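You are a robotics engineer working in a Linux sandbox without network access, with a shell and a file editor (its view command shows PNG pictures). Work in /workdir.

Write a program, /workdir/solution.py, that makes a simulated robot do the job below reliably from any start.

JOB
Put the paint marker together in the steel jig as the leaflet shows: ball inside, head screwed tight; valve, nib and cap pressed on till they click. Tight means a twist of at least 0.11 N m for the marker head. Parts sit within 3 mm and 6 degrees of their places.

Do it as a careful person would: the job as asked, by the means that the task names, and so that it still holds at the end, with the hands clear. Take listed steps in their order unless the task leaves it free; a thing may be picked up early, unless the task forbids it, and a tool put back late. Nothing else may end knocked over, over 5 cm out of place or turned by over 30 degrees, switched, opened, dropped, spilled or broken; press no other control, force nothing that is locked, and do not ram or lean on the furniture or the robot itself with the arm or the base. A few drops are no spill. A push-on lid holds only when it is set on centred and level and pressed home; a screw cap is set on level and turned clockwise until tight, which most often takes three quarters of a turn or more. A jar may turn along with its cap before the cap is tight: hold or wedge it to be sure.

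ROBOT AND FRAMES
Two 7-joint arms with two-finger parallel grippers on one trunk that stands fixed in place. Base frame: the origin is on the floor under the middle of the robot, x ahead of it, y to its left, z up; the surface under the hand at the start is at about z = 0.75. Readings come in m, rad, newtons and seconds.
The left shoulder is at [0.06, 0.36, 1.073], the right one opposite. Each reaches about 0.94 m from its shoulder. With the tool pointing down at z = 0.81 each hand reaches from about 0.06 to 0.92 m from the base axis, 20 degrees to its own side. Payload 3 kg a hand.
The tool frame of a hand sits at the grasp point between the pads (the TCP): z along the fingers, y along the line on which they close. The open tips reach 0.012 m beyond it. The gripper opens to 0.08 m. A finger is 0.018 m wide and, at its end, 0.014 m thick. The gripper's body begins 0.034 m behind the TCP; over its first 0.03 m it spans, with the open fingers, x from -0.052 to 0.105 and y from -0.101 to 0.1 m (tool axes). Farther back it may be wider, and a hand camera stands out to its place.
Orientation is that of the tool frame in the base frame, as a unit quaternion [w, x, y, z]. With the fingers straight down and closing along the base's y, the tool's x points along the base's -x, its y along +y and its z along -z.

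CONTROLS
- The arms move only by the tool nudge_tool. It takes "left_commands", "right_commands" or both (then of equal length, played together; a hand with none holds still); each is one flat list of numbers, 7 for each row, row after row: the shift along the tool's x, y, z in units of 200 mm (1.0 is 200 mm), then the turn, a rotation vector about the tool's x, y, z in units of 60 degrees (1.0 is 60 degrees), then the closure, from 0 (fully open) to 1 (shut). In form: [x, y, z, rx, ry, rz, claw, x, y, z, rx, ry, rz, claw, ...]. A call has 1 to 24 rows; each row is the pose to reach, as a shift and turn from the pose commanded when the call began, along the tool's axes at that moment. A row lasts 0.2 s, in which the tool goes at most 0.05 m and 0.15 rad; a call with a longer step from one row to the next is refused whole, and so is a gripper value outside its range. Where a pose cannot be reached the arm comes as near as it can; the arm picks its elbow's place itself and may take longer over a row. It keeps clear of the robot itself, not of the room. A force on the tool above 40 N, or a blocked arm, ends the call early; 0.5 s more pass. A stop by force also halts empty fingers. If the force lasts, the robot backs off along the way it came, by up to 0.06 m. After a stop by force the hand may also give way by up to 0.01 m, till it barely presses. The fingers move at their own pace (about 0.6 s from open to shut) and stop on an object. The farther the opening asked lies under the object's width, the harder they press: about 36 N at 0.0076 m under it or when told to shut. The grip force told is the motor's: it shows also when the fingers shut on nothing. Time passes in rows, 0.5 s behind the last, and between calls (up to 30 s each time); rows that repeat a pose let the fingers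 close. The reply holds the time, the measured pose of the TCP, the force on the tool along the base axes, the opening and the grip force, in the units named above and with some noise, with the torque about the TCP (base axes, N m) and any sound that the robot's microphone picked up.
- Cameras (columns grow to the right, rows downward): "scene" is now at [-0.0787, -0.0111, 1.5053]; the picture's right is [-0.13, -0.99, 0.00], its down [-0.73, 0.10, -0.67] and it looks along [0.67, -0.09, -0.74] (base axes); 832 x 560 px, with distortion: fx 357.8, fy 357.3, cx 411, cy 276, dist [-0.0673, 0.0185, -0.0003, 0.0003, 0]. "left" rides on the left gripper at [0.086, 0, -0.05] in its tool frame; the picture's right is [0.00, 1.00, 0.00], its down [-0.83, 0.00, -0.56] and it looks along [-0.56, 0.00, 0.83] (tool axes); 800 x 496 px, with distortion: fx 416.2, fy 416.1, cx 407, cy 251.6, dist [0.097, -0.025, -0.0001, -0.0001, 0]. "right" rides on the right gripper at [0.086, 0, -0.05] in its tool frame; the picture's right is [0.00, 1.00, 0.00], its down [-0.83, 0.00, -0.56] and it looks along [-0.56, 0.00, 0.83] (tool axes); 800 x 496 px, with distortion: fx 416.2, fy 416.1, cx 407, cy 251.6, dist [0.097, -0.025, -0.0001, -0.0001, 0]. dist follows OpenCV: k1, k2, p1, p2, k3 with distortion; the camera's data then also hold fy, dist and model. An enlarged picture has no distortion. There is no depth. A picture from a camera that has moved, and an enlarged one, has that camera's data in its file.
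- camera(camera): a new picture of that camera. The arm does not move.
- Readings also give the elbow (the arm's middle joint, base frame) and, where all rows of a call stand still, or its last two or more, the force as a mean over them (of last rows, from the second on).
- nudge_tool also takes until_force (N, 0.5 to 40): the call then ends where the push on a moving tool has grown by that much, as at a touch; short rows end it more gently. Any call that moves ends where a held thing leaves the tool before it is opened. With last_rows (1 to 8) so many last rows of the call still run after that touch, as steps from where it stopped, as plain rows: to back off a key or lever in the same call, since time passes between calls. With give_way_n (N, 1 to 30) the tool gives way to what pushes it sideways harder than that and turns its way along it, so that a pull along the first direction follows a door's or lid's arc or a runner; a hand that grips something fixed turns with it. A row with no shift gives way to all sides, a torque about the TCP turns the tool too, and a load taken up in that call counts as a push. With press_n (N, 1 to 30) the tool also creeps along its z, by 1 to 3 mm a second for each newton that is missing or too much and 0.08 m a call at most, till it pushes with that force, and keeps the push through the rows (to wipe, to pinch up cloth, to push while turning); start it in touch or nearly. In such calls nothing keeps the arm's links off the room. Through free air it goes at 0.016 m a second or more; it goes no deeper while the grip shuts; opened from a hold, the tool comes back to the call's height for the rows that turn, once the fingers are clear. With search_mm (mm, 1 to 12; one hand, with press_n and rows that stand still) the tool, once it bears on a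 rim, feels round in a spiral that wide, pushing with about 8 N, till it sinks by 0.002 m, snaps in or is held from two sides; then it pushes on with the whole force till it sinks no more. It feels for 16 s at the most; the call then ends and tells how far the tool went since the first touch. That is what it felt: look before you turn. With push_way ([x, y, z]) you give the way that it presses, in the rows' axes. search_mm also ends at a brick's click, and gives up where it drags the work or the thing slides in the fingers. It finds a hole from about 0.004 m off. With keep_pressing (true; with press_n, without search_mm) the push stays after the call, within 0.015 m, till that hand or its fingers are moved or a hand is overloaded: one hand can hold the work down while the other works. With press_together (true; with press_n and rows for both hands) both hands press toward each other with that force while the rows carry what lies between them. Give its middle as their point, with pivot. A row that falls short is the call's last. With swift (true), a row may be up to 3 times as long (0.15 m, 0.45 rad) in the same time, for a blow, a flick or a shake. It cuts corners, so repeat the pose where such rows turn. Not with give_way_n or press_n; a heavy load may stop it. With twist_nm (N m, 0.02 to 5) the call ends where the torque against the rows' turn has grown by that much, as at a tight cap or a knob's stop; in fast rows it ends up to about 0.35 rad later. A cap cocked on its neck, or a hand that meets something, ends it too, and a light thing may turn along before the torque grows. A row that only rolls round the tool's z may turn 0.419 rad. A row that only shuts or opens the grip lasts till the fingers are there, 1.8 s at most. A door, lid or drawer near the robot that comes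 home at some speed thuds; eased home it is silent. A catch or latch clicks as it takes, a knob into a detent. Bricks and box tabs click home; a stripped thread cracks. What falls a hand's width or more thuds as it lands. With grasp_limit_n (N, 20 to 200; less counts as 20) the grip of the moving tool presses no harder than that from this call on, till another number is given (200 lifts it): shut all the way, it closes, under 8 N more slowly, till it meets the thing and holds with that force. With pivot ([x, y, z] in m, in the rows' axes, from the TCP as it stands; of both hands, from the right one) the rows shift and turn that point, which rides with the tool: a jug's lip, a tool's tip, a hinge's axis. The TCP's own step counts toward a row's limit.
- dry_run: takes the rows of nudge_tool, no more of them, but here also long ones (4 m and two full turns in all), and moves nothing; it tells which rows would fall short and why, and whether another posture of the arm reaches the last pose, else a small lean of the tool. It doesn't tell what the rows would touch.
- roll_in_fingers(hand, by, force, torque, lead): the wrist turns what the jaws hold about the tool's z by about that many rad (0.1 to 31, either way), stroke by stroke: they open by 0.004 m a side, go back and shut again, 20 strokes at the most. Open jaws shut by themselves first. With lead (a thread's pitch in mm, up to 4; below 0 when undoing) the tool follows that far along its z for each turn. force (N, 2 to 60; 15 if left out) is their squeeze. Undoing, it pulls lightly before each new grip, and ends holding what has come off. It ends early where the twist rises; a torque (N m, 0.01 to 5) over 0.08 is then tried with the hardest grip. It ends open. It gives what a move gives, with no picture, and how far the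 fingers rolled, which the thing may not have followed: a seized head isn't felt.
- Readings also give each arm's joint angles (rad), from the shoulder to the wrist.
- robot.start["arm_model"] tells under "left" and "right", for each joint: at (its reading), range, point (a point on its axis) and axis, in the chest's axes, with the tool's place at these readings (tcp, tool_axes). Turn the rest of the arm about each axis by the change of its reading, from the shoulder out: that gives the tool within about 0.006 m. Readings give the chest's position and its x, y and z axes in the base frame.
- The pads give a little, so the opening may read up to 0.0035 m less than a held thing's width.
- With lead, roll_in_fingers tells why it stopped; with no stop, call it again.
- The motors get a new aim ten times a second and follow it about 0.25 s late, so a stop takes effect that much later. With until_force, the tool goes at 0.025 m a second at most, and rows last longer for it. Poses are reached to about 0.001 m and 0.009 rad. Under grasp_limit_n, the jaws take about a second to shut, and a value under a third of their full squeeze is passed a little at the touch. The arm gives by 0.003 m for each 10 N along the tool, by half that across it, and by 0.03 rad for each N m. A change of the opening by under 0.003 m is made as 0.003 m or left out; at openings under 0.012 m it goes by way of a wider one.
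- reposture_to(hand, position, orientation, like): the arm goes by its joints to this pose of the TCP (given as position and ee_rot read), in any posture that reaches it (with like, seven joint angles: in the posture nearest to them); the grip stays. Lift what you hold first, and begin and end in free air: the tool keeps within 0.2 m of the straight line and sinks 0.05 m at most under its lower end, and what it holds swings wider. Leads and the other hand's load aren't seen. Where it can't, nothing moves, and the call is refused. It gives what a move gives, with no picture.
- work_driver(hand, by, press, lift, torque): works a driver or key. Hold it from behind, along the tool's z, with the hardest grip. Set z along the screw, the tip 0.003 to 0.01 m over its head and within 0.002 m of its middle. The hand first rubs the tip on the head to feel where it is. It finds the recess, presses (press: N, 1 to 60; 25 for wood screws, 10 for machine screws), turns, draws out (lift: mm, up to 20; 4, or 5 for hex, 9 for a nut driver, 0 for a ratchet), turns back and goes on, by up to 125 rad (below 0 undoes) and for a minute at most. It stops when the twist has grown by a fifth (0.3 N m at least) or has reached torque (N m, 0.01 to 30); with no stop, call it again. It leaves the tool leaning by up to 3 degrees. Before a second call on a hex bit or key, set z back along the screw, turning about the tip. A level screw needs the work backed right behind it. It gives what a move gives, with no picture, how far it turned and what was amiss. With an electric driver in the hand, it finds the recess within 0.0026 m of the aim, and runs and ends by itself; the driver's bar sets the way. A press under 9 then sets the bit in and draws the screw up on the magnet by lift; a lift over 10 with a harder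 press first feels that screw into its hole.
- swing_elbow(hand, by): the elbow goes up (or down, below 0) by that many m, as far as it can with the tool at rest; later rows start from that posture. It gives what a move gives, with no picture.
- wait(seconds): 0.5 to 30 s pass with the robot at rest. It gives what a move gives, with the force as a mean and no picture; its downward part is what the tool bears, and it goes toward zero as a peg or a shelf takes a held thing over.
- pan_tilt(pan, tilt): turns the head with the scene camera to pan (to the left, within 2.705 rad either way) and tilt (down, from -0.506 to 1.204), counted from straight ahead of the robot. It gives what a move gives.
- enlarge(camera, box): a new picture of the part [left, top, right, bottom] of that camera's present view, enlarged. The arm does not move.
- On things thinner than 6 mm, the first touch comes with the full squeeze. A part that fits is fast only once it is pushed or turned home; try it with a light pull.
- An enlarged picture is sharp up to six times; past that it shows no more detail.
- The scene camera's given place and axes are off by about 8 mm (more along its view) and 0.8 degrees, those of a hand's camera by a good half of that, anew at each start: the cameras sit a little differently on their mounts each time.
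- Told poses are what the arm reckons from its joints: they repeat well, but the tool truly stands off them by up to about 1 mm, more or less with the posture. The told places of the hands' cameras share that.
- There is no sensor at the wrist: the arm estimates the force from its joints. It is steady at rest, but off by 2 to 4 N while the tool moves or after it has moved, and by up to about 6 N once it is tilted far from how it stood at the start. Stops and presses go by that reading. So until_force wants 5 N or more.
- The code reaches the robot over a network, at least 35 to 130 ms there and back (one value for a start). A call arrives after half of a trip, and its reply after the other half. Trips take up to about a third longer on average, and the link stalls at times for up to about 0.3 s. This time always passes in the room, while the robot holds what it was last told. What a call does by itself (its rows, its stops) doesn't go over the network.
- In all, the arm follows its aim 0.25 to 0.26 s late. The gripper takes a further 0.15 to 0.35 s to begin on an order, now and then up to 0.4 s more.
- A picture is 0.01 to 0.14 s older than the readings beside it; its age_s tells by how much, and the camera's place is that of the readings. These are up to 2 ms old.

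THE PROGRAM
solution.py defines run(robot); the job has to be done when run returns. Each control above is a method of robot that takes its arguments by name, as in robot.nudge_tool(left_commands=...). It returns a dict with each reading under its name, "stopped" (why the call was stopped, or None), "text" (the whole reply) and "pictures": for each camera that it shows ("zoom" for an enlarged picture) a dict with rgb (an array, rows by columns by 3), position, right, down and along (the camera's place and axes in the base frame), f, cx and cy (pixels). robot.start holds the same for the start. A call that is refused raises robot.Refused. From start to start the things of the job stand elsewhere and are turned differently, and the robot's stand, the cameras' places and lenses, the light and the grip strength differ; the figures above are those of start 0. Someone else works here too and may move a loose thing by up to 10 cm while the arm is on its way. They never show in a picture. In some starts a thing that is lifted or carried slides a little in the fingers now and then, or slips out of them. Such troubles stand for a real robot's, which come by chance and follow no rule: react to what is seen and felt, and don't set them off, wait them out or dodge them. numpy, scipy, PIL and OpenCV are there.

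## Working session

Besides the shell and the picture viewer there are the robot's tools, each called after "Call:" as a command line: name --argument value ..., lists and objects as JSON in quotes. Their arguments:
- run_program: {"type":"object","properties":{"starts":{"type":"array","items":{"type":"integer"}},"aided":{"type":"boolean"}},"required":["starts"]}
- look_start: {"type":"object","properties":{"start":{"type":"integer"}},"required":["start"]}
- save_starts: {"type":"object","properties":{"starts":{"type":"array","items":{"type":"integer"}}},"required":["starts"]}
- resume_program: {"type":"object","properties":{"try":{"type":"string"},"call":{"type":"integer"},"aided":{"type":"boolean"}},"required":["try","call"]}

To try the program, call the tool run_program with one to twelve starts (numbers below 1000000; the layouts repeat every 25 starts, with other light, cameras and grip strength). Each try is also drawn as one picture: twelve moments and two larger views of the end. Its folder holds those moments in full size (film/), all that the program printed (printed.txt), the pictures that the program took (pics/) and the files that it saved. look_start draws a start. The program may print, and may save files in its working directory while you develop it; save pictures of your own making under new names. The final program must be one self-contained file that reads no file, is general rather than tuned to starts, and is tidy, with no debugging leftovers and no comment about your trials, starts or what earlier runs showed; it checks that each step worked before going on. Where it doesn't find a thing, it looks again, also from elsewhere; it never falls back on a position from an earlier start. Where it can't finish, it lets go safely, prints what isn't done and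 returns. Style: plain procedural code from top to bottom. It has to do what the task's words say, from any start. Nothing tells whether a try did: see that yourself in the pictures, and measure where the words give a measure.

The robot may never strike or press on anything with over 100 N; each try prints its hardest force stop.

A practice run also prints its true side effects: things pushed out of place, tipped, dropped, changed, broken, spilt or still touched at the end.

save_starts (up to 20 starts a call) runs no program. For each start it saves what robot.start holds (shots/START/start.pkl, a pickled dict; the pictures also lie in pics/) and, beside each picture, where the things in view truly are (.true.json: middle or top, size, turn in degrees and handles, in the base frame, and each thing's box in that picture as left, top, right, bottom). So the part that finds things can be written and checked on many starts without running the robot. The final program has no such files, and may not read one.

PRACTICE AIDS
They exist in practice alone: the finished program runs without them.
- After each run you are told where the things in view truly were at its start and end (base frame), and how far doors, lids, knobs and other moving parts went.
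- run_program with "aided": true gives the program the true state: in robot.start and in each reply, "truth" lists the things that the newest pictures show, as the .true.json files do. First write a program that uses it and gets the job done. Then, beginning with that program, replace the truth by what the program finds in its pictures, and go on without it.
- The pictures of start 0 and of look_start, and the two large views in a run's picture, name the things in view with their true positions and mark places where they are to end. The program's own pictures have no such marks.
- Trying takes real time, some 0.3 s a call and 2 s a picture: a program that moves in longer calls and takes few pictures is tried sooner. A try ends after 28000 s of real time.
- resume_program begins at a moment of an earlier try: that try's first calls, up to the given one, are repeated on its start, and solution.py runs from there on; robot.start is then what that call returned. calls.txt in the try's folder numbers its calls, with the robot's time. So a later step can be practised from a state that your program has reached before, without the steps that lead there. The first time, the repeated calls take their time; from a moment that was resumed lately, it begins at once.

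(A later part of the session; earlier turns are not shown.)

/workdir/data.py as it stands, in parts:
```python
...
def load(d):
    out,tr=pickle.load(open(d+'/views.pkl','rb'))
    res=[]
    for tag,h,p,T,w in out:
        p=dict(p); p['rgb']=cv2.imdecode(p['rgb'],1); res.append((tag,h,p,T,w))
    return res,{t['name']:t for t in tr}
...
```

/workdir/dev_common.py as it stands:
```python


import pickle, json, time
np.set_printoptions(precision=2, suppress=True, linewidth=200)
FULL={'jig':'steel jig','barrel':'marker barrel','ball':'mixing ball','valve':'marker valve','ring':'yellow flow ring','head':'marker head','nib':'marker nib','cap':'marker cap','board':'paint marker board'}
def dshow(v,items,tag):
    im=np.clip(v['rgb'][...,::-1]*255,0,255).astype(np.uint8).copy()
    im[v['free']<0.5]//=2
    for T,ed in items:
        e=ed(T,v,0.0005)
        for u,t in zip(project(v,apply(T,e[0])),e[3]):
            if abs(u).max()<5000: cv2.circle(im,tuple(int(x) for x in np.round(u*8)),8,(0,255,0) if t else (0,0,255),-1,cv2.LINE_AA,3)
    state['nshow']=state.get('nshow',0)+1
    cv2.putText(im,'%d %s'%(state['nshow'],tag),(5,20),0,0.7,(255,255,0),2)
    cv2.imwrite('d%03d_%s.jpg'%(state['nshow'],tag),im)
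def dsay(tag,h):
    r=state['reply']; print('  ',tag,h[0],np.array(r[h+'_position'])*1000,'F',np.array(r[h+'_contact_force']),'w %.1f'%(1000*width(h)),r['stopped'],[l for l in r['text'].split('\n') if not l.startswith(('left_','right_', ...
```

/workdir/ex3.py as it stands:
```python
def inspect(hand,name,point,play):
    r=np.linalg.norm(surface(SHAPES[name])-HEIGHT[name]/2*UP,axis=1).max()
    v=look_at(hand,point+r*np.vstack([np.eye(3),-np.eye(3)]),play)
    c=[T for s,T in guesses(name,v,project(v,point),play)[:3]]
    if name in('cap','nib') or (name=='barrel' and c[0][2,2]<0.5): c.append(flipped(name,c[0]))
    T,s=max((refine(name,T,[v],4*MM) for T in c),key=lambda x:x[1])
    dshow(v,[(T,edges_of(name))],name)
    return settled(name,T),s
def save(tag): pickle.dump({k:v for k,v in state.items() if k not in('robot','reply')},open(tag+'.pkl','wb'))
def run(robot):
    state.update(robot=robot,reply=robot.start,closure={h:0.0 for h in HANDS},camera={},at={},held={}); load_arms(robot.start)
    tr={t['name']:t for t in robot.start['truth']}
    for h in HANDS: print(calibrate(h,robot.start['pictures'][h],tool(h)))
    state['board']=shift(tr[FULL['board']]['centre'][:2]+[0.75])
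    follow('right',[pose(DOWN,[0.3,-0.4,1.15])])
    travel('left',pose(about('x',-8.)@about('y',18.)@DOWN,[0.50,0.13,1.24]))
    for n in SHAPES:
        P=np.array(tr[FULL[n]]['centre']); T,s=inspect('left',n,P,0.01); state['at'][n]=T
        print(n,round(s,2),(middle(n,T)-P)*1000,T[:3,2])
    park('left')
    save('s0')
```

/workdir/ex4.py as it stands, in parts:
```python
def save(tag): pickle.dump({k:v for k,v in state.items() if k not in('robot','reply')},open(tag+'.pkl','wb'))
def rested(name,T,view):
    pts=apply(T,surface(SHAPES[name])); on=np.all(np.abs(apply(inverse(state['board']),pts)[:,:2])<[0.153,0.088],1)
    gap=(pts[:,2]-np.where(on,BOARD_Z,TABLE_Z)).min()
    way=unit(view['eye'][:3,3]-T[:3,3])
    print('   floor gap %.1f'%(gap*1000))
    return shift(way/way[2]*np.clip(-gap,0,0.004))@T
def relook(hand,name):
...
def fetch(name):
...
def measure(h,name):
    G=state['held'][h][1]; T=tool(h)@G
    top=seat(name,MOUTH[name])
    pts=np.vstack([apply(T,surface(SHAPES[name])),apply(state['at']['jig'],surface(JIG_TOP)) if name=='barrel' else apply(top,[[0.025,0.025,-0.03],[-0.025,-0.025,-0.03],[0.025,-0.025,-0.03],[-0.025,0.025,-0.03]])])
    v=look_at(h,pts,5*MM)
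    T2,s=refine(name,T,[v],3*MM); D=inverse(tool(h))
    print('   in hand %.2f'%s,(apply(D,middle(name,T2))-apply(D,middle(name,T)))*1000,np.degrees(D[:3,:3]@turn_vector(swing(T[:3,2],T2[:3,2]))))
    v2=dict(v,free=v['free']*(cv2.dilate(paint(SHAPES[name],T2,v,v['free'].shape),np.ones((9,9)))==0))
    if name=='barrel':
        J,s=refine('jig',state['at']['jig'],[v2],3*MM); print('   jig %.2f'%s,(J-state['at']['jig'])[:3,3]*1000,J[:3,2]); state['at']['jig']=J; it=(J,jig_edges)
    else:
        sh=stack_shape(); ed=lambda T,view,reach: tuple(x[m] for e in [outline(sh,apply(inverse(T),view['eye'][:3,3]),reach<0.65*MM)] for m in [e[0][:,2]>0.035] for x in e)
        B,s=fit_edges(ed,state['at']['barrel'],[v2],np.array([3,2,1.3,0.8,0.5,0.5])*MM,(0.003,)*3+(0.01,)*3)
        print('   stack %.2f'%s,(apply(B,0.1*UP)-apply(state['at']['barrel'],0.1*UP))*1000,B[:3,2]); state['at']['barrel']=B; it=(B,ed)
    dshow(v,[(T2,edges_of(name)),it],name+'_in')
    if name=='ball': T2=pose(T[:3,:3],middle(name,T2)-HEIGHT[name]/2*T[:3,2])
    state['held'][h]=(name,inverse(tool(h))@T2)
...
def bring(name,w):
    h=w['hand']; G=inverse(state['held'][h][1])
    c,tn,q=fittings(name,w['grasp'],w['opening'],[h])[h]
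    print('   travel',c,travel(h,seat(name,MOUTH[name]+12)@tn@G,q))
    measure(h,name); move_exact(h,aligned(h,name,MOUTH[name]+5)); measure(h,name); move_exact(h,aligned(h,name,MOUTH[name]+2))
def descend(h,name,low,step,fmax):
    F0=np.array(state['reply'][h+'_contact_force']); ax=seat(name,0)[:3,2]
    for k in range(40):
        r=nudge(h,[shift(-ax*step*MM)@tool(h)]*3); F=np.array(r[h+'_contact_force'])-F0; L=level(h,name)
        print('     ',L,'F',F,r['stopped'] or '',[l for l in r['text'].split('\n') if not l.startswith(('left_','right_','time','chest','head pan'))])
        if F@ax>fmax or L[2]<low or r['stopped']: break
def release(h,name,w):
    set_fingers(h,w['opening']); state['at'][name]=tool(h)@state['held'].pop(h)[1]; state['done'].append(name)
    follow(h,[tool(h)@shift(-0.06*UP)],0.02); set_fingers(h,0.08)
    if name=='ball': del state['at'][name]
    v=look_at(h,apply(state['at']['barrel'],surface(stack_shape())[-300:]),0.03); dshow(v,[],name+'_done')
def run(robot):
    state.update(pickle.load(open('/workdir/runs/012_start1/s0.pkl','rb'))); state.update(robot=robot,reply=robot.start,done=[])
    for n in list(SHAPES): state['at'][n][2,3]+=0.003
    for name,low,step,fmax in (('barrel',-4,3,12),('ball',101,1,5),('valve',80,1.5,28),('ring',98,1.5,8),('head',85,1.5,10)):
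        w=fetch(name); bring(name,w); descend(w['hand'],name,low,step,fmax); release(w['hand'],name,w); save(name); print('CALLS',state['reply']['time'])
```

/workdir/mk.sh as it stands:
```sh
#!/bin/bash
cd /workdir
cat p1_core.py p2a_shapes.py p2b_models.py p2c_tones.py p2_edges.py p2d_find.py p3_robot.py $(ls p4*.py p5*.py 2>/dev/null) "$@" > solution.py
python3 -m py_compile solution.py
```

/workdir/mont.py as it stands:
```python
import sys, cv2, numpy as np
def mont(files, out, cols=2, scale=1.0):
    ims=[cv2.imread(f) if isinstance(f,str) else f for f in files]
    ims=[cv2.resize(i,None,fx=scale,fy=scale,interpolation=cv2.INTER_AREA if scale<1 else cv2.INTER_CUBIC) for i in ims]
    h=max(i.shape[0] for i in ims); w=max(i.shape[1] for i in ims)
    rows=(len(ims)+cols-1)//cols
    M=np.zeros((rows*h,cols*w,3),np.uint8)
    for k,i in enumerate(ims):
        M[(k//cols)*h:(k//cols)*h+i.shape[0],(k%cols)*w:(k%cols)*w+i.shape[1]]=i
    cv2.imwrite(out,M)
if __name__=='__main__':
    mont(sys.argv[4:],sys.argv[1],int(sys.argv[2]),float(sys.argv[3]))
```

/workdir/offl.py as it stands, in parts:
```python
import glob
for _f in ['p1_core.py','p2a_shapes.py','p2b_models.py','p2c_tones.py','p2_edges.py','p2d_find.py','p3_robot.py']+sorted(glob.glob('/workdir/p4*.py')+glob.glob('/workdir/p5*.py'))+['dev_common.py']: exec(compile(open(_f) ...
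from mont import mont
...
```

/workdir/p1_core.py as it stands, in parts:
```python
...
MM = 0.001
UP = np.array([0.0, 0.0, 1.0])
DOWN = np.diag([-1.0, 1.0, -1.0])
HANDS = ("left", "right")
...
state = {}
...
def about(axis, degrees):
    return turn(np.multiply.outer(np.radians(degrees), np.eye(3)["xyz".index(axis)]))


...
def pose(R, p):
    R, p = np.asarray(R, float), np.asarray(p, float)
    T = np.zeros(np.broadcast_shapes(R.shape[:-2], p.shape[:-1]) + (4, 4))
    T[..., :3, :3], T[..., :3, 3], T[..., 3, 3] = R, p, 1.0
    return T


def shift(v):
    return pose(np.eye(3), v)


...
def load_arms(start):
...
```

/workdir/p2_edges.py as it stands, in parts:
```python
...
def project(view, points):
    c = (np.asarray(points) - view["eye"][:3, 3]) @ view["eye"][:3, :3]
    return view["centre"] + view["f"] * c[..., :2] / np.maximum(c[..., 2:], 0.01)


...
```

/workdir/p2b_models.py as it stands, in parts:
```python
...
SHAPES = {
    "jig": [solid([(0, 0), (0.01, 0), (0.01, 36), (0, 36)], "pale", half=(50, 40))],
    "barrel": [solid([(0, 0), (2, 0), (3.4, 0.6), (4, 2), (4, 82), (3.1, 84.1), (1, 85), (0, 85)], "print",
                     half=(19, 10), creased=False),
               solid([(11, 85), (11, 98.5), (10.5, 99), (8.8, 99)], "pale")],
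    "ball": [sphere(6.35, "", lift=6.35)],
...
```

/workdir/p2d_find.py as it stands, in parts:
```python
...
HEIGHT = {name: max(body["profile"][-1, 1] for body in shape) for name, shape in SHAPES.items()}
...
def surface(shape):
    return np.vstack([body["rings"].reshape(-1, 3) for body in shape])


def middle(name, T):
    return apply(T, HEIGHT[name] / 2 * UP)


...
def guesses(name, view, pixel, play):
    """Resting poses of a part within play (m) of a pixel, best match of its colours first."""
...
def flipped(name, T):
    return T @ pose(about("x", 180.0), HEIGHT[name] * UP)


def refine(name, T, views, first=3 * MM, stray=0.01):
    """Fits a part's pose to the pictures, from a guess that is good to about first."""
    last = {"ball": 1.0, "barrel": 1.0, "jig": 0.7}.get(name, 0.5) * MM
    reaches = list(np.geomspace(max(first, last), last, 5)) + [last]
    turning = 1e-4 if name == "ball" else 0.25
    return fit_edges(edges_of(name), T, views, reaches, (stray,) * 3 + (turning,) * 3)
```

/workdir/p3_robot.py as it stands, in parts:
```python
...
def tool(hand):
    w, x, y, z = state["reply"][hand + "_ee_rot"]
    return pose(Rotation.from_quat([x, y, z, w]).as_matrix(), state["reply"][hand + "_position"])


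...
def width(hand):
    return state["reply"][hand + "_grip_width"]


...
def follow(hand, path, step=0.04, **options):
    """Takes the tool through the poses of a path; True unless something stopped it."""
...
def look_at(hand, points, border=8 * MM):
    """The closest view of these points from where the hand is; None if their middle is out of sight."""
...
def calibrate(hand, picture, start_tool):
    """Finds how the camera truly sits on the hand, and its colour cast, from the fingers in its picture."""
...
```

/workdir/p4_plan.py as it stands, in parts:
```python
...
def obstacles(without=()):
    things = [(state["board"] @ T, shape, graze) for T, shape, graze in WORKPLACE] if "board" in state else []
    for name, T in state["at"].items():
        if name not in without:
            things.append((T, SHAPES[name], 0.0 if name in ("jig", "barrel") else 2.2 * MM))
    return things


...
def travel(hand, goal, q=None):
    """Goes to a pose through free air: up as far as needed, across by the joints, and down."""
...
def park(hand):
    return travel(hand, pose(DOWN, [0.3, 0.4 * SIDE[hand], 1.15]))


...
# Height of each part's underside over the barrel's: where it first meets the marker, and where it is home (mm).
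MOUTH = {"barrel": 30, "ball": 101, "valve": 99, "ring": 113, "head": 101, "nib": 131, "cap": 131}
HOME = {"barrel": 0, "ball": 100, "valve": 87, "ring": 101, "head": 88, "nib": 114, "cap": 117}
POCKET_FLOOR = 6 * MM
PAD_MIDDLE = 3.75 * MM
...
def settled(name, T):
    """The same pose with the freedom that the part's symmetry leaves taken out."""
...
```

Call:
resume_program --try "012_start1" --call 28

```text
start 1: the program crashed; ended at 103 s after 58 calls; force stops 2, the hardest at 45 N; side effects: none; picture: runs/013_start1/film.png
truly, at the start (base frame, m): steel jig middle [0.612, -0.009, 0.776], turned 175.0 degrees; marker barrel middle [0.78, -0.032, 0.807], turned 54.0 degrees; mixing ball middle [0.501, 0.027, 0.764], turned -21.0 degrees; yellow flow ring middle [0.679, 0.114, 0.762], turned 29.0 degrees; marker valve middle [0.782, 0.062, 0.773], turned -174.0 degrees; marker head middle [0.507, 0.128, 0.774], turned -66.0 degrees; marker nib middle [0.745, 0.135, 0.765], turned 102.0 degrees; marker cap middle [0.505, -0.021, 0.772], turned -5.0 degrees; paint marker leaflet middle [0.65, -0.348, 0.883], turned -180.0 degrees; purple tape roll middle [0.468, -0.211, 0.772], turned 0.0 degrees; paint marker board middle [0.63, 0.05, 0.761], turned -180.0 degrees
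truly, at the end (base frame, m): steel jig middle [0.612, -0.009, 0.776], turned 175.0 degrees; marker barrel middle [0.612, -0.009, 0.819], turned 176.0 degrees; mixing ball middle [0.61, -0.008, 0.78], turned 88.0 degrees; yellow flow ring middle [0.679, 0.114, 0.762], turned 29.0 degrees; marker valve middle [0.784, 0.062, 0.771], turned -169.0 degrees; marker head middle [0.512, 0.129, 0.774], turned 13.0 degrees; marker nib middle [0.745, 0.137, 0.766], turned 99.0 degrees; marker cap middle [0.448, -0.155, 0.764], turned -105.0 degrees; paint marker board middle [0.63, 0.05, 0.761], turned -180.0 degrees; purple tape roll middle [0.468, -0.211, 0.772], turned 0.0 degrees; paint marker leaflet middle [0.65, -0.348, 0.883], turned -180.0 degrees; webcam middle [1.008, -0.051, 0.794], turned 0.0 degrees
F [-2.1 -1.5 10.8]  ["right joints allow a turn about the tool's z of: [5.061, -1.571]", 'stops so far: 1, the hardest at 45 N']
      [-5.78 -1.14 41.87] F [-4.3 -3.  16.7]  ["right joints allow a turn about the tool's z of: [5.061, -1.571]", 'stops so far: 1, the hardest at 45 N']
CALLS 63.5
ball right (-15, -2.5) 30 1.8
   travel True
   relook ball [0.69 0.67]
   floor gap -0.8
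   at [500.02  27.02 764.35] [-0.  0.  1.]
   at grasp r [495.2  21.8 771.7] F [-3.1 -2.5  0.2] w 22.2 stopped in row 6 (right hand): the force on the tool passed its limit at 40 N (the readings are from after the stop); the commanded pose is now the measured one ["right joints allow a turn about the tool's z of: [2.618, -4.712]", 'stops so far: 2, the hardest at 45 N', 'stopped in row 6 (right hand): the force on the tool passed its limit at 40 N (the readings are from after the stop); the commanded pose is now the measured one']
   goal [497.01  25.28 773.4 ]
   gripped r [495.3  21.7 771.6] F [-2.2 -3.   0.1] w 10.7 None ["right joints allow a turn about the tool's z of: [2.618, -4.712]", 'stops so far: 2, the hardest at 45 N']
   grip force 42.0
   lifted r [495.6  21.8 811.7] F [-2.9 -1.7 -1.6] w 10.7 None ["right joints allow a turn about the tool's z of: [2.618, -4.712]", 'stops so far: 2, the hardest at 45 N']
   travel 0.5681041179410142 True
   in hand 0.20 [ 0.53 -0.31  0.85] [0. 0. 0.]
   stack 0.04 [ 0.4   0.45 -0.66] [-0.01 -0.01  1.  ]
   in hand 0.22 [-0.21  0.42 -0.71] [0. 0. 0.]
   stack 0.04 [ 0.71  0.59 -0.87] [-0.01 -0.01  1.  ]
      [ -0.06  -0.47 101.64] F [-0.3 -0.1  0.9]  ["right joints allow a turn about the tool's z of: [5.411, -0.698]", 'stops so far: 2, the hardest at 45 N']
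      [ -0.15  -0.37 100.44] F [-0.6  0.4  1.7]  ["right joints allow a turn about the tool's z of: [5.411, -0.698]", 'stops so far: 2, the hardest at 45 N']
CALLS 103.2
Traceback (most recent call last):
  File "solution.py", line 993, in run
    w=fetch(name); bring(name,w); descend(w['hand'],name,low,step,fmax); release(w['hand'],name,w); save(name); print('CALLS',state['reply']['time'])
  File "solution.py", line 931, in fetch
    h=w['hand']; print(name,h,w['kind'],w['spin'],round(w['total'],2))
      ~^^^^^^^^
TypeError: 'NoneType' object is not subscriptable
```

```bash
cd /workdir; cut -c1-170 runs/013_start1/printed.txt | head -40; cut -c1-150 runs/013_start1/calls.txt | tail -n +28 | paste -sd' ' | fold -w 220; python3 mont.py tmp/m1.png 4 0.6 runs/013_start1/d0*.jpg
```

```text
barrel right (-15, 0) 0 1.21
   travel True
   relook barrel [0.7 0.7 0.7]
   floor gap -1.8
   at [779.43 -32.53 807.64] [-0.   -0.01  1.  ]
   at grasp r [778.4 -33.  829.8] F [-3.7 -1.5 -0.1] w 37.2 None ["right joints allow a turn about the tool's z of: [2.967, -3.491]"]
   goal [778.74 -33.49 830.53]
   gripped r [778.3 -33.  829.9] F [-3.7 -1.3  0.1] w 27.6 None ["right joints allow a turn about the tool's z of: [2.967, -3.491]"]
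   grip force 42.5
   lifted r [778.8 -32.9 870.1] F [-2.8 -0.4 -2.1] w 22.7 None ["right joints allow a turn about the tool's z of: [2.967, -3.316]"]
   travel 0.1929194220573482 True
   in hand 0.08 [ 2.28  1.25 -0.76] [ 0.61 -0.62 -0.16]
   jig 0.64 [-0.1  -0.83 -2.54] [0. 0. 1.]
   in hand 0.09 [ 4.69  0.99 -1.05] [ 0.71 -3.91 -0.22]
   jig 0.65 [ 0.04  0.09 -0.22] [0.01 0.   1.  ]
      [-4.97 -0.99 42.01] F [-1.7 -0.6  5.6]  ["right joints allow a turn about the tool's z of: [5.061, -1.571]", 'stops so far: 1, the hardest at 45 N']
      [-5.45 -1.02 41.95] F [-2.1 -1.5 10.8]  ["right joints allow a turn about the tool's z of: [5.061, -1.571]", 'stops so far: 1, the hardest at 45 N']
      [-5.78 -1.14 41.87] F [-4.3 -3.  16.7]  ["right joints allow a turn about the tool's z of: [5.061, -1.571]", 'stops so far: 1, the hardest at 45 N']
CALLS 63.5
ball right (-15, -2.5) 30 1.8
   travel True
   relook ball [0.69 0.67]
   floor gap -0.8
   at [500.02  27.02 764.35] [-0.  0.  1.]
   at grasp r [495.2  21.8 771.7] F [-3.1 -2.5  0.2] w 22.2 stopped in row 6 (right hand): the force on the tool passed its limit at 40 N (the readings are from after the
   goal [497.01  25.28 773.4 ]
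   gripped r [495.3  21.7 771.6] F [-2.2 -3.   0.1] w 10.7 None ["right joints allow a turn about the tool's z of: [2.618, -4.712]", 'stops so far: 2, the hardest at 45 N
   grip force 42.0
   lifted r [495.6  21.8 811.7] F [-2.9 -1.7 -1.6] w 10.7 None ["right joints allow a turn about the tool's z of: [2.618, -4.712]", 'stops so far: 2, the hardest at 45 N'
   travel 0.5681041179410142 True
   in hand 0.20 [ 0.53 -0.31  0.85] [0. 0. 0.]
   stack 0.04 [ 0.4   0.45 -0.66] [-0.01 -0.01  1.  ]
   in hand 0.22 [-0.21  0.42 -0.71] [0. 0. 0.]
   stack 0.04 [ 0.71  0.59 -0.87] [-0.01 -0.01  1.  ]
      [ -0.06  -0.47 101.64] F [-0.3 -0.1  0.9]  ["right joints allow a turn about the tool's z of: [5.411, -0.698]", 'stops so far: 2, the hardest at 45 N']
      [ -0.15  -0.37 100.44] F [-0.6  0.4  1.7]  ["right joints allow a turn about the tool's z of: [5.411, -0.698]", 'stops so far: 2, the hardest at 45 N']
CALLS 103.2
Traceback (most recent call last):
28 23.7 s reposture_to 29 26.7 s nudge_tool 30 28.4 s reposture_to 31 30.1 s reposture_to 32 31.6 s reposture_to 33 33.1 s reposture_to 34 33.2 s enlarge 35 36.1 s nudge_tool 36 37.3 s nudge_tool 37 38.6 s nudge_tool 38 
39.6 s nudge_tool 39 40.6 s nudge_tool 40 41.6 s nudge_tool 41 42.4 s nudge_tool 42 43.9 s nudge_tool 43 45.1 s nudge_tool 44 48.5 s reposture_to 45 49.7 s nudge_tool 46 49.8 s enlarge 47 51.0 s nudge_tool 48 51.9 s nudg
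e_tool 49 52.9 s nudge_tool 50 52.9 s enlarge 51 54.1 s nudge_tool 52 55.3 s nudge_tool 53 56.5 s nudge_tool 54 57.6 s nudge_tool 55 60.2 s nudge_tool 56 61.8 s nudge_tool 57 63.5 s nudge_tool 58 63.6 s enlarge 59 66.3 s
 nudge_tool 60 67.5 s nudge_tool 61 70.2 s reposture_to 62 72.9 s reposture_to 63 74.5 s nudge_tool 64 74.5 s enlarge 65 77.2 s nudge_tool 66 78.4 s nudge_tool 67 80.1 s nudge_tool 68 81.3 s nudge_tool 69 82.0 s nudge_to
ol 70 83.4 s nudge_tool 71 85.4 s nudge_tool 72 88.4 s reposture_to 73 91.4 s reposture_to 74 92.6 s nudge_tool 75 92.7 s enlarge 76 93.8 s nudge_tool 77 94.8 s nudge_tool 78 95.8 s nudge_tool 79 95.9 s enlarge 80 97.0 s
 nudge_tool 81 98.2 s nudge_tool 82 99.4 s nudge_tool 83 100.4 s nudge_tool 84 101.8 s nudge_tool 85 103.2 s nudge_tool 86 103.2 s enlarge
```

View /workdir/tmp/m1.png

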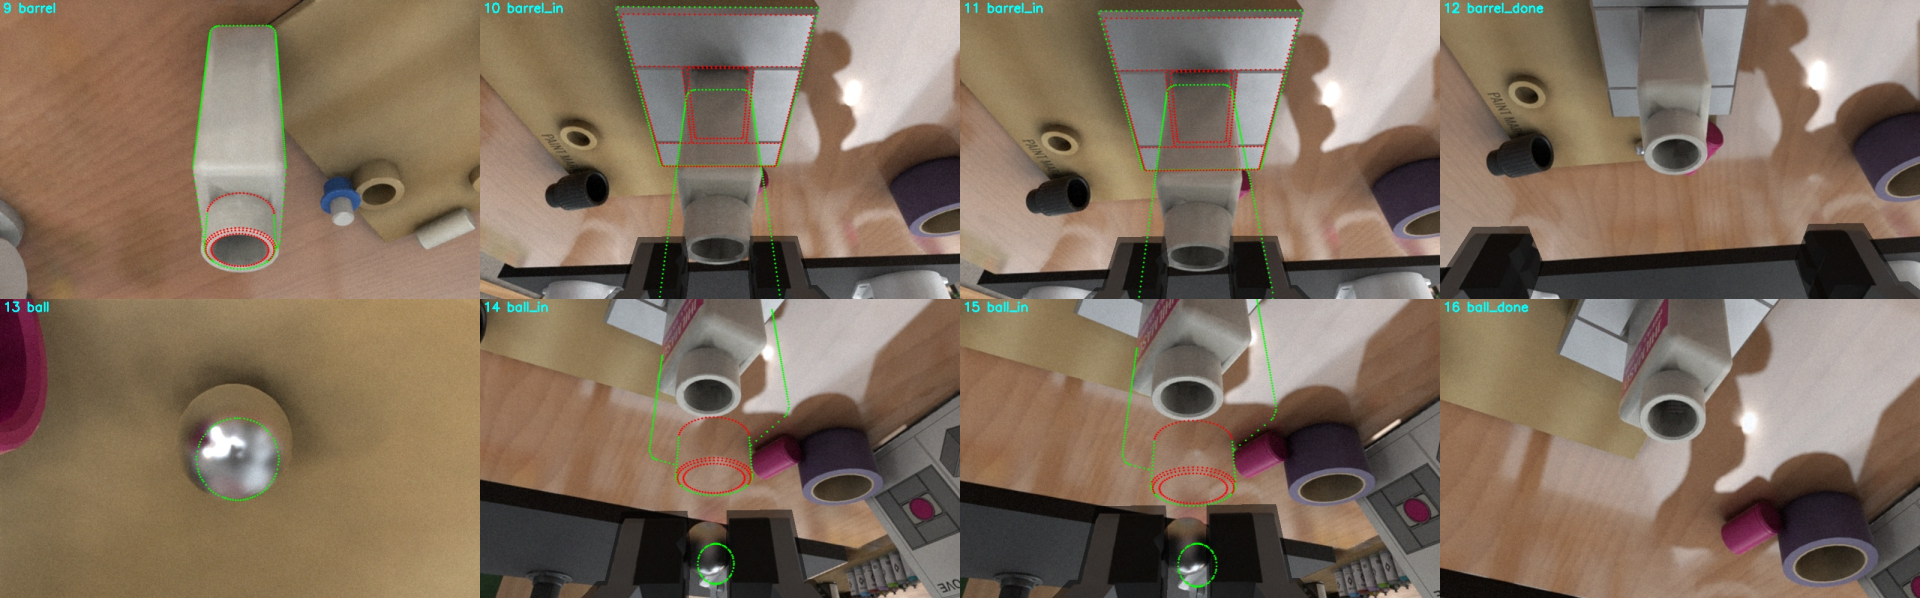

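View /workdir/runs/013_start1/film.png

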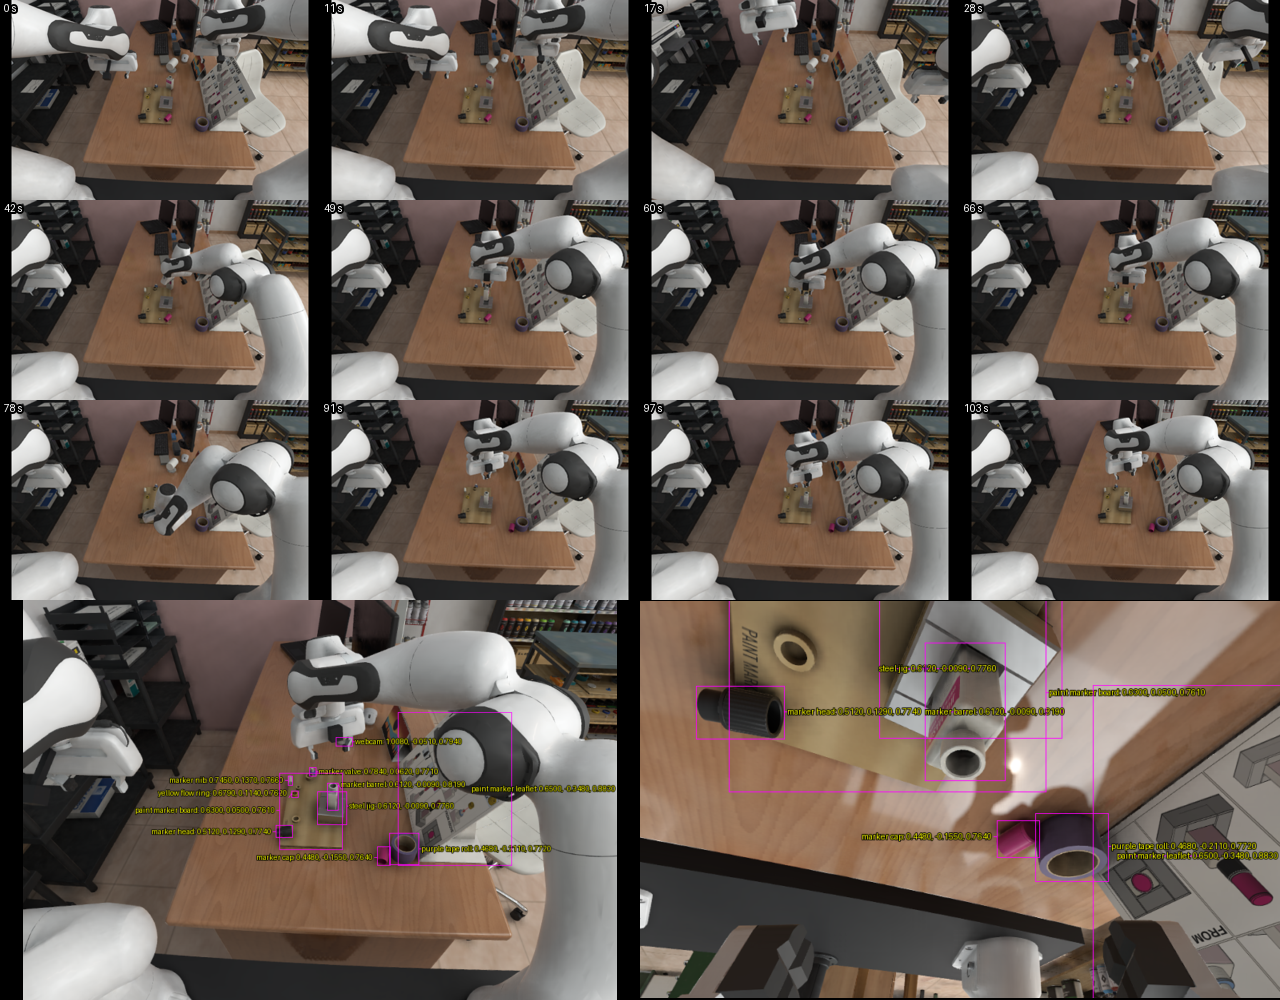

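```bash
cd /workdir
sed -i 's/POCKET_FLOOR = 6/POCKET_FLOOR = 12/; s/MOUTH = {"barrel": 30/MOUTH = {"barrel": 24/; s/things.append((T, SHAPES\[name\], 0.0 if name in ("jig", "barrel") else 2.2 \* MM))/things.append((T, SHAPES[name], 0.0))/' p4_plan.py
python3 - <<'EOF'
s=open('dev_common.py').read()
s=s[:s.index('def dsay')]+'''def dtext(r): return [l for l in r['text'].split('\\n') if l and not l.startswith(('left_','right_','time','chest','head pan','left joints','right joints','stops so'))] or ''
def dsay(tag,h):
    r=state['reply']; print('  ',tag,h[0],np.array(r[h+'_position'])*1000,'F',np.array(r[h+'_contact_force']),'w %.1f'%(1000*width(h)))
_order=order
def order(name,**a):
    r=_order(name,**a); state['calls']=state.get('calls',0)+1
    if name!='enlarge' and dtext(r): print('      #%d'%state['calls'],name,dtext(r))
    return r
def save(tag): pickle.dump({k:v for k,v in state.items() if k not in('robot','reply')},open(tag+'.pkl','wb')); print('SAVED',tag,state['calls'])
'''
open('dev_common.py','w').write(s)
s=open('ex4.py').read()
s=s[s.index('def rested'):s.index('def run')]
s=s.replace("def rested(name,T,view):","def rested(name,T,view,down=0.0):").replace("np.clip(-gap,0,0.004)","np.clip(-gap,-down,0.004+down)")
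s=s.replace("""r['stopped'] or '',[l for l in r['text'].split('\\n') if not l.startswith(('left_','right_','time','chest','head pan'))])""","'w %.1f'%(1000*width(h)))")
s=s.replace("T2,s=refine(name,T,[v],3*MM)","T2,s=max((refine(name,shift(-k*MM*UP)@T,[v],3*MM) for k in (0,4,8)),key=lambda x:x[1])")
s+='''
def inspect(hand,name,point,play):
    r=np.linalg.norm(surface(SHAPES[name])-HEIGHT[name]/2*UP,axis=1).max()
    v=look_at(hand,point+r*np.vstack([np.eye(3),-np.eye(3)]),play)
    c=[T for s,T in guesses(name,v,project(v,point),play)[:3]]
    if name in('cap','nib') or (name=='barrel' and c[0][2,2]<0.5): c.append(flipped(name,c[0]))
    T,s=max((refine(name,T,[v],4*MM) for T in c),key=lambda x:x[1])
    return settled(name,rested(name,T,v,0.005)),s
def begin(robot):
    state.update(robot=robot,reply=robot.start,closure={h:0.0 for h in HANDS},camera={},at={},held={},done=[]); load_arms(robot.start)
    tr={t['name']:t for t in robot.start['truth']}
    for h in HANDS: calibrate(h,robot.start['pictures'][h],tool(h))
    state['board']=shift(tr[FULL['board']]['centre'][:2]+[0.75])
    follow('right',[pose(DOWN,[0.3,-0.4,1.15])])
    travel('left',pose(about('x',-8.)@about('y',18.)@DOWN,[0.50,0.13,1.24]))
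    for n in SHAPES:
        P=np.array(tr[FULL[n]]['centre']); T,s=inspect('left',n,P,0.01); state['at'][n]=T
        print(n,round(s,2),(middle(n,T)-P)*1000,T[:3,2])
    park('left'); save('s0')
'''
open('exlib.py','w').write(s)
open('ex4.py','w').write('''
def run(robot):
    begin(robot)
    for name,low,step,fmax in (('barrel',-4,3,10),('ball',101,1,5),('valve',80,1.5,28),('ring',98,1.5,8),('head',85,1.5,10)):
        w=fetch(name); bring(name,w); descend(w['hand'],name,low,step,fmax); release(w['hand'],name,w); save(name)
    print('\\\\n'*60)
'''.replace('\\\\n','\\n'))
EOF
./mk.sh dev_common.py exlib.py ex4.py; python3 - <<'EOF'
import json
for s in range(25):
    d={}
    for c in ['scene','left','right']:
        for t in json.load(open(f'/workdir/shots/{s}/pics/000_{c}.true.json'))['things']: d[t['name']]=t
    print(s,' '.join('%s(%d,%d,t%d)'%(n.split()[-1][:3],d[n]['centre'][0]*100,d[n]['centre'][1]*100,d[n]['tilt']) if n in d else '-' for n in ['steel jig','marker barrel','mixing ball','marker valve','yellow flow ring','marker head','marker nib','marker cap']))
EOF
```

```text
0 jig(60,-12,t0) bar(76,-19,t90) bal(51,0,t0) val(81,-1,t76) rin(69,-1,t0) hea(63,2,t88) nib(44,3,t90) cap(76,-5,t89)
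1 jig(61,0,t0) bar(78,-3,t0) bal(50,2,t0) val(78,6,t1) rin(67,11,t0) hea(50,12,t90) nib(74,13,t90) cap(50,-2,t90)
2 jig(64,10,t0) bar(77,6,t0) bal(71,0,t0) val(77,-1,t76) rin(53,10,t0) hea(48,-1,t108) nib(45,14,t90) cap(49,19,t88)
3 jig(69,3,t0) bar(77,-5,t90) bal(72,10,t0) val(76,17,t0) rin(68,10,t0) hea(58,5,t90) nib(62,18,t90) cap(80,9,t90)
4 jig(66,-17,t0) bar(84,-17,t90) bal(57,-18,t0) val(72,-9,t0) rin(78,-3,t0) hea(53,-2,t90) nib(59,-8,t90) cap(59,-1,t88)
5 jig(48,3,t0) bar(78,-7,t0) bal(66,-1,t0) val(71,0,t0) rin(65,-4,t0) hea(60,-5,t90) nib(72,-10,t75) cap(64,10,t105)
6 jig(75,-12,t0) bar(84,-11,t0) bal(66,-3,t0) val(77,-4,t0) rin(84,0,t0) hea(64,-9,t90) nib(58,-4,t90) cap(72,0,t90)
7 jig(61,0,t10) bar(75,-5,t90) bal(75,18,t0) val(85,16,t76) rin(59,9,t0) hea(42,4,t90) nib(65,20,t90) cap(71,14,t90)
8 jig(54,-7,t0) bar(74,15,t90) bal(59,7,t0) val(71,-1,t0) rin(67,8,t0) hea(52,4,t90) nib(81,-9,t90) cap(35,3,t90)
9 jig(65,-8,t0) bar(82,-7,t0) bal(61,9,t0) val(77,1,t0) rin(54,4,t0) hea(54,-7,t90) nib(72,4,t90) cap(58,2,t90)
10 jig(63,-9,t0) bar(74,-10,t0) bal(52,0,t0) val(65,-1,t0) rin(76,1,t0) hea(54,14,t90) nib(46,4,t90) cap(50,-12,t90)
11 jig(69,-14,t6) bar(80,-11,t0) bal(59,-5,t0) val(87,-1,t115) rin(77,-3,t0) hea(59,2,t90) nib(53,2,t90) cap(66,-1,t90)
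12 jig(62,-18,t0) bar(73,-13,t0) bal(64,-9,t0) val(76,-8,t0) rin(49,-8,t0) hea(64,-2,t90) nib(52,-16,t90) cap(35,-4,t90)
13 jig(63,0,t0) bar(61,12,t0) bal(54,-2,t0) val(77,8,t6) rin(50,5,t0) hea(78,3,t90) nib(68,8,t90) cap(49,10,t90)
14 jig(68,1,t0) bar(77,4,t0) bal(70,10,t0) val(80,11,t0) rin(63,13,t0) hea(58,1,t90) nib(73,16,t90) cap(55,10,t90)
15 jig(60,2,t0) bar(74,2,t0) bal(56,13,t1) val(51,4,t0) rin(76,14,t0) hea(49,17,t90) nib(69,11,t90) cap(46,11,t75)
16 jig(76,2,t0) bar(64,25,t90) bal(71,18,t0) val(70,10,t0) rin(60,2,t0) hea(51,20,t90) nib(63,8,t90) cap(79,11,t90)
17 jig(70,-18,t0) bar(79,-17,t0) bal(68,-9,t0) val(51,-15,t0) rin(79,-2,t0) hea(65,5,t90) nib(60,-14,t90) cap(47,-6,t90)
18 jig(76,-3,t0) bar(48,-3,t0) bal(47,7,t0) val(81,7,t76) rin(66,14,t34) hea(61,9,t90) nib(73,4,t90) cap(53,10,t90)
19 jig(68,-4,t0) bar(79,-14,t90) bal(61,9,t0) val(77,0,t0) rin(51,6,t90) hea(58,-6,t90) nib(69,11,t90) cap(66,3,t90)
20 jig(47,2,t7) bar(77,-3,t0) bal(72,2,t0) val(66,8,t0) rin(53,13,t0) hea(86,20,t90) nib(69,-7,t90) cap(64,13,t88)
21 jig(61,-11,t0) bar(85,-18,t90) bal(65,-1,t0) val(77,3,t0) rin(61,-3,t0) hea(50,-13,t90) nib(71,-7,t90) cap(60,3,t91)
22 jig(60,0,t0) bar(73,0,t0) bal(47,13,t0) val(66,9,t0) rin(74,11,t0) hea(42,2,t90) nib(71,6,t90) cap(52,12,t90)
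23 jig(64,-7,t0) bar(75,-4,t0) bal(73,7,t0) val(68,10,t0) rin(56,9,t28) hea(55,-10,t85) nib(62,2,t90) cap(50,5,t90)
24 jig(66,-20,t7) bar(78,-13,t0) bal(70,-7,t0) val(79,-5,t0) rin(57,-7,t0) hea(57,-13,t90) nib(83,-20,t74) cap(65,-1,t89)
```

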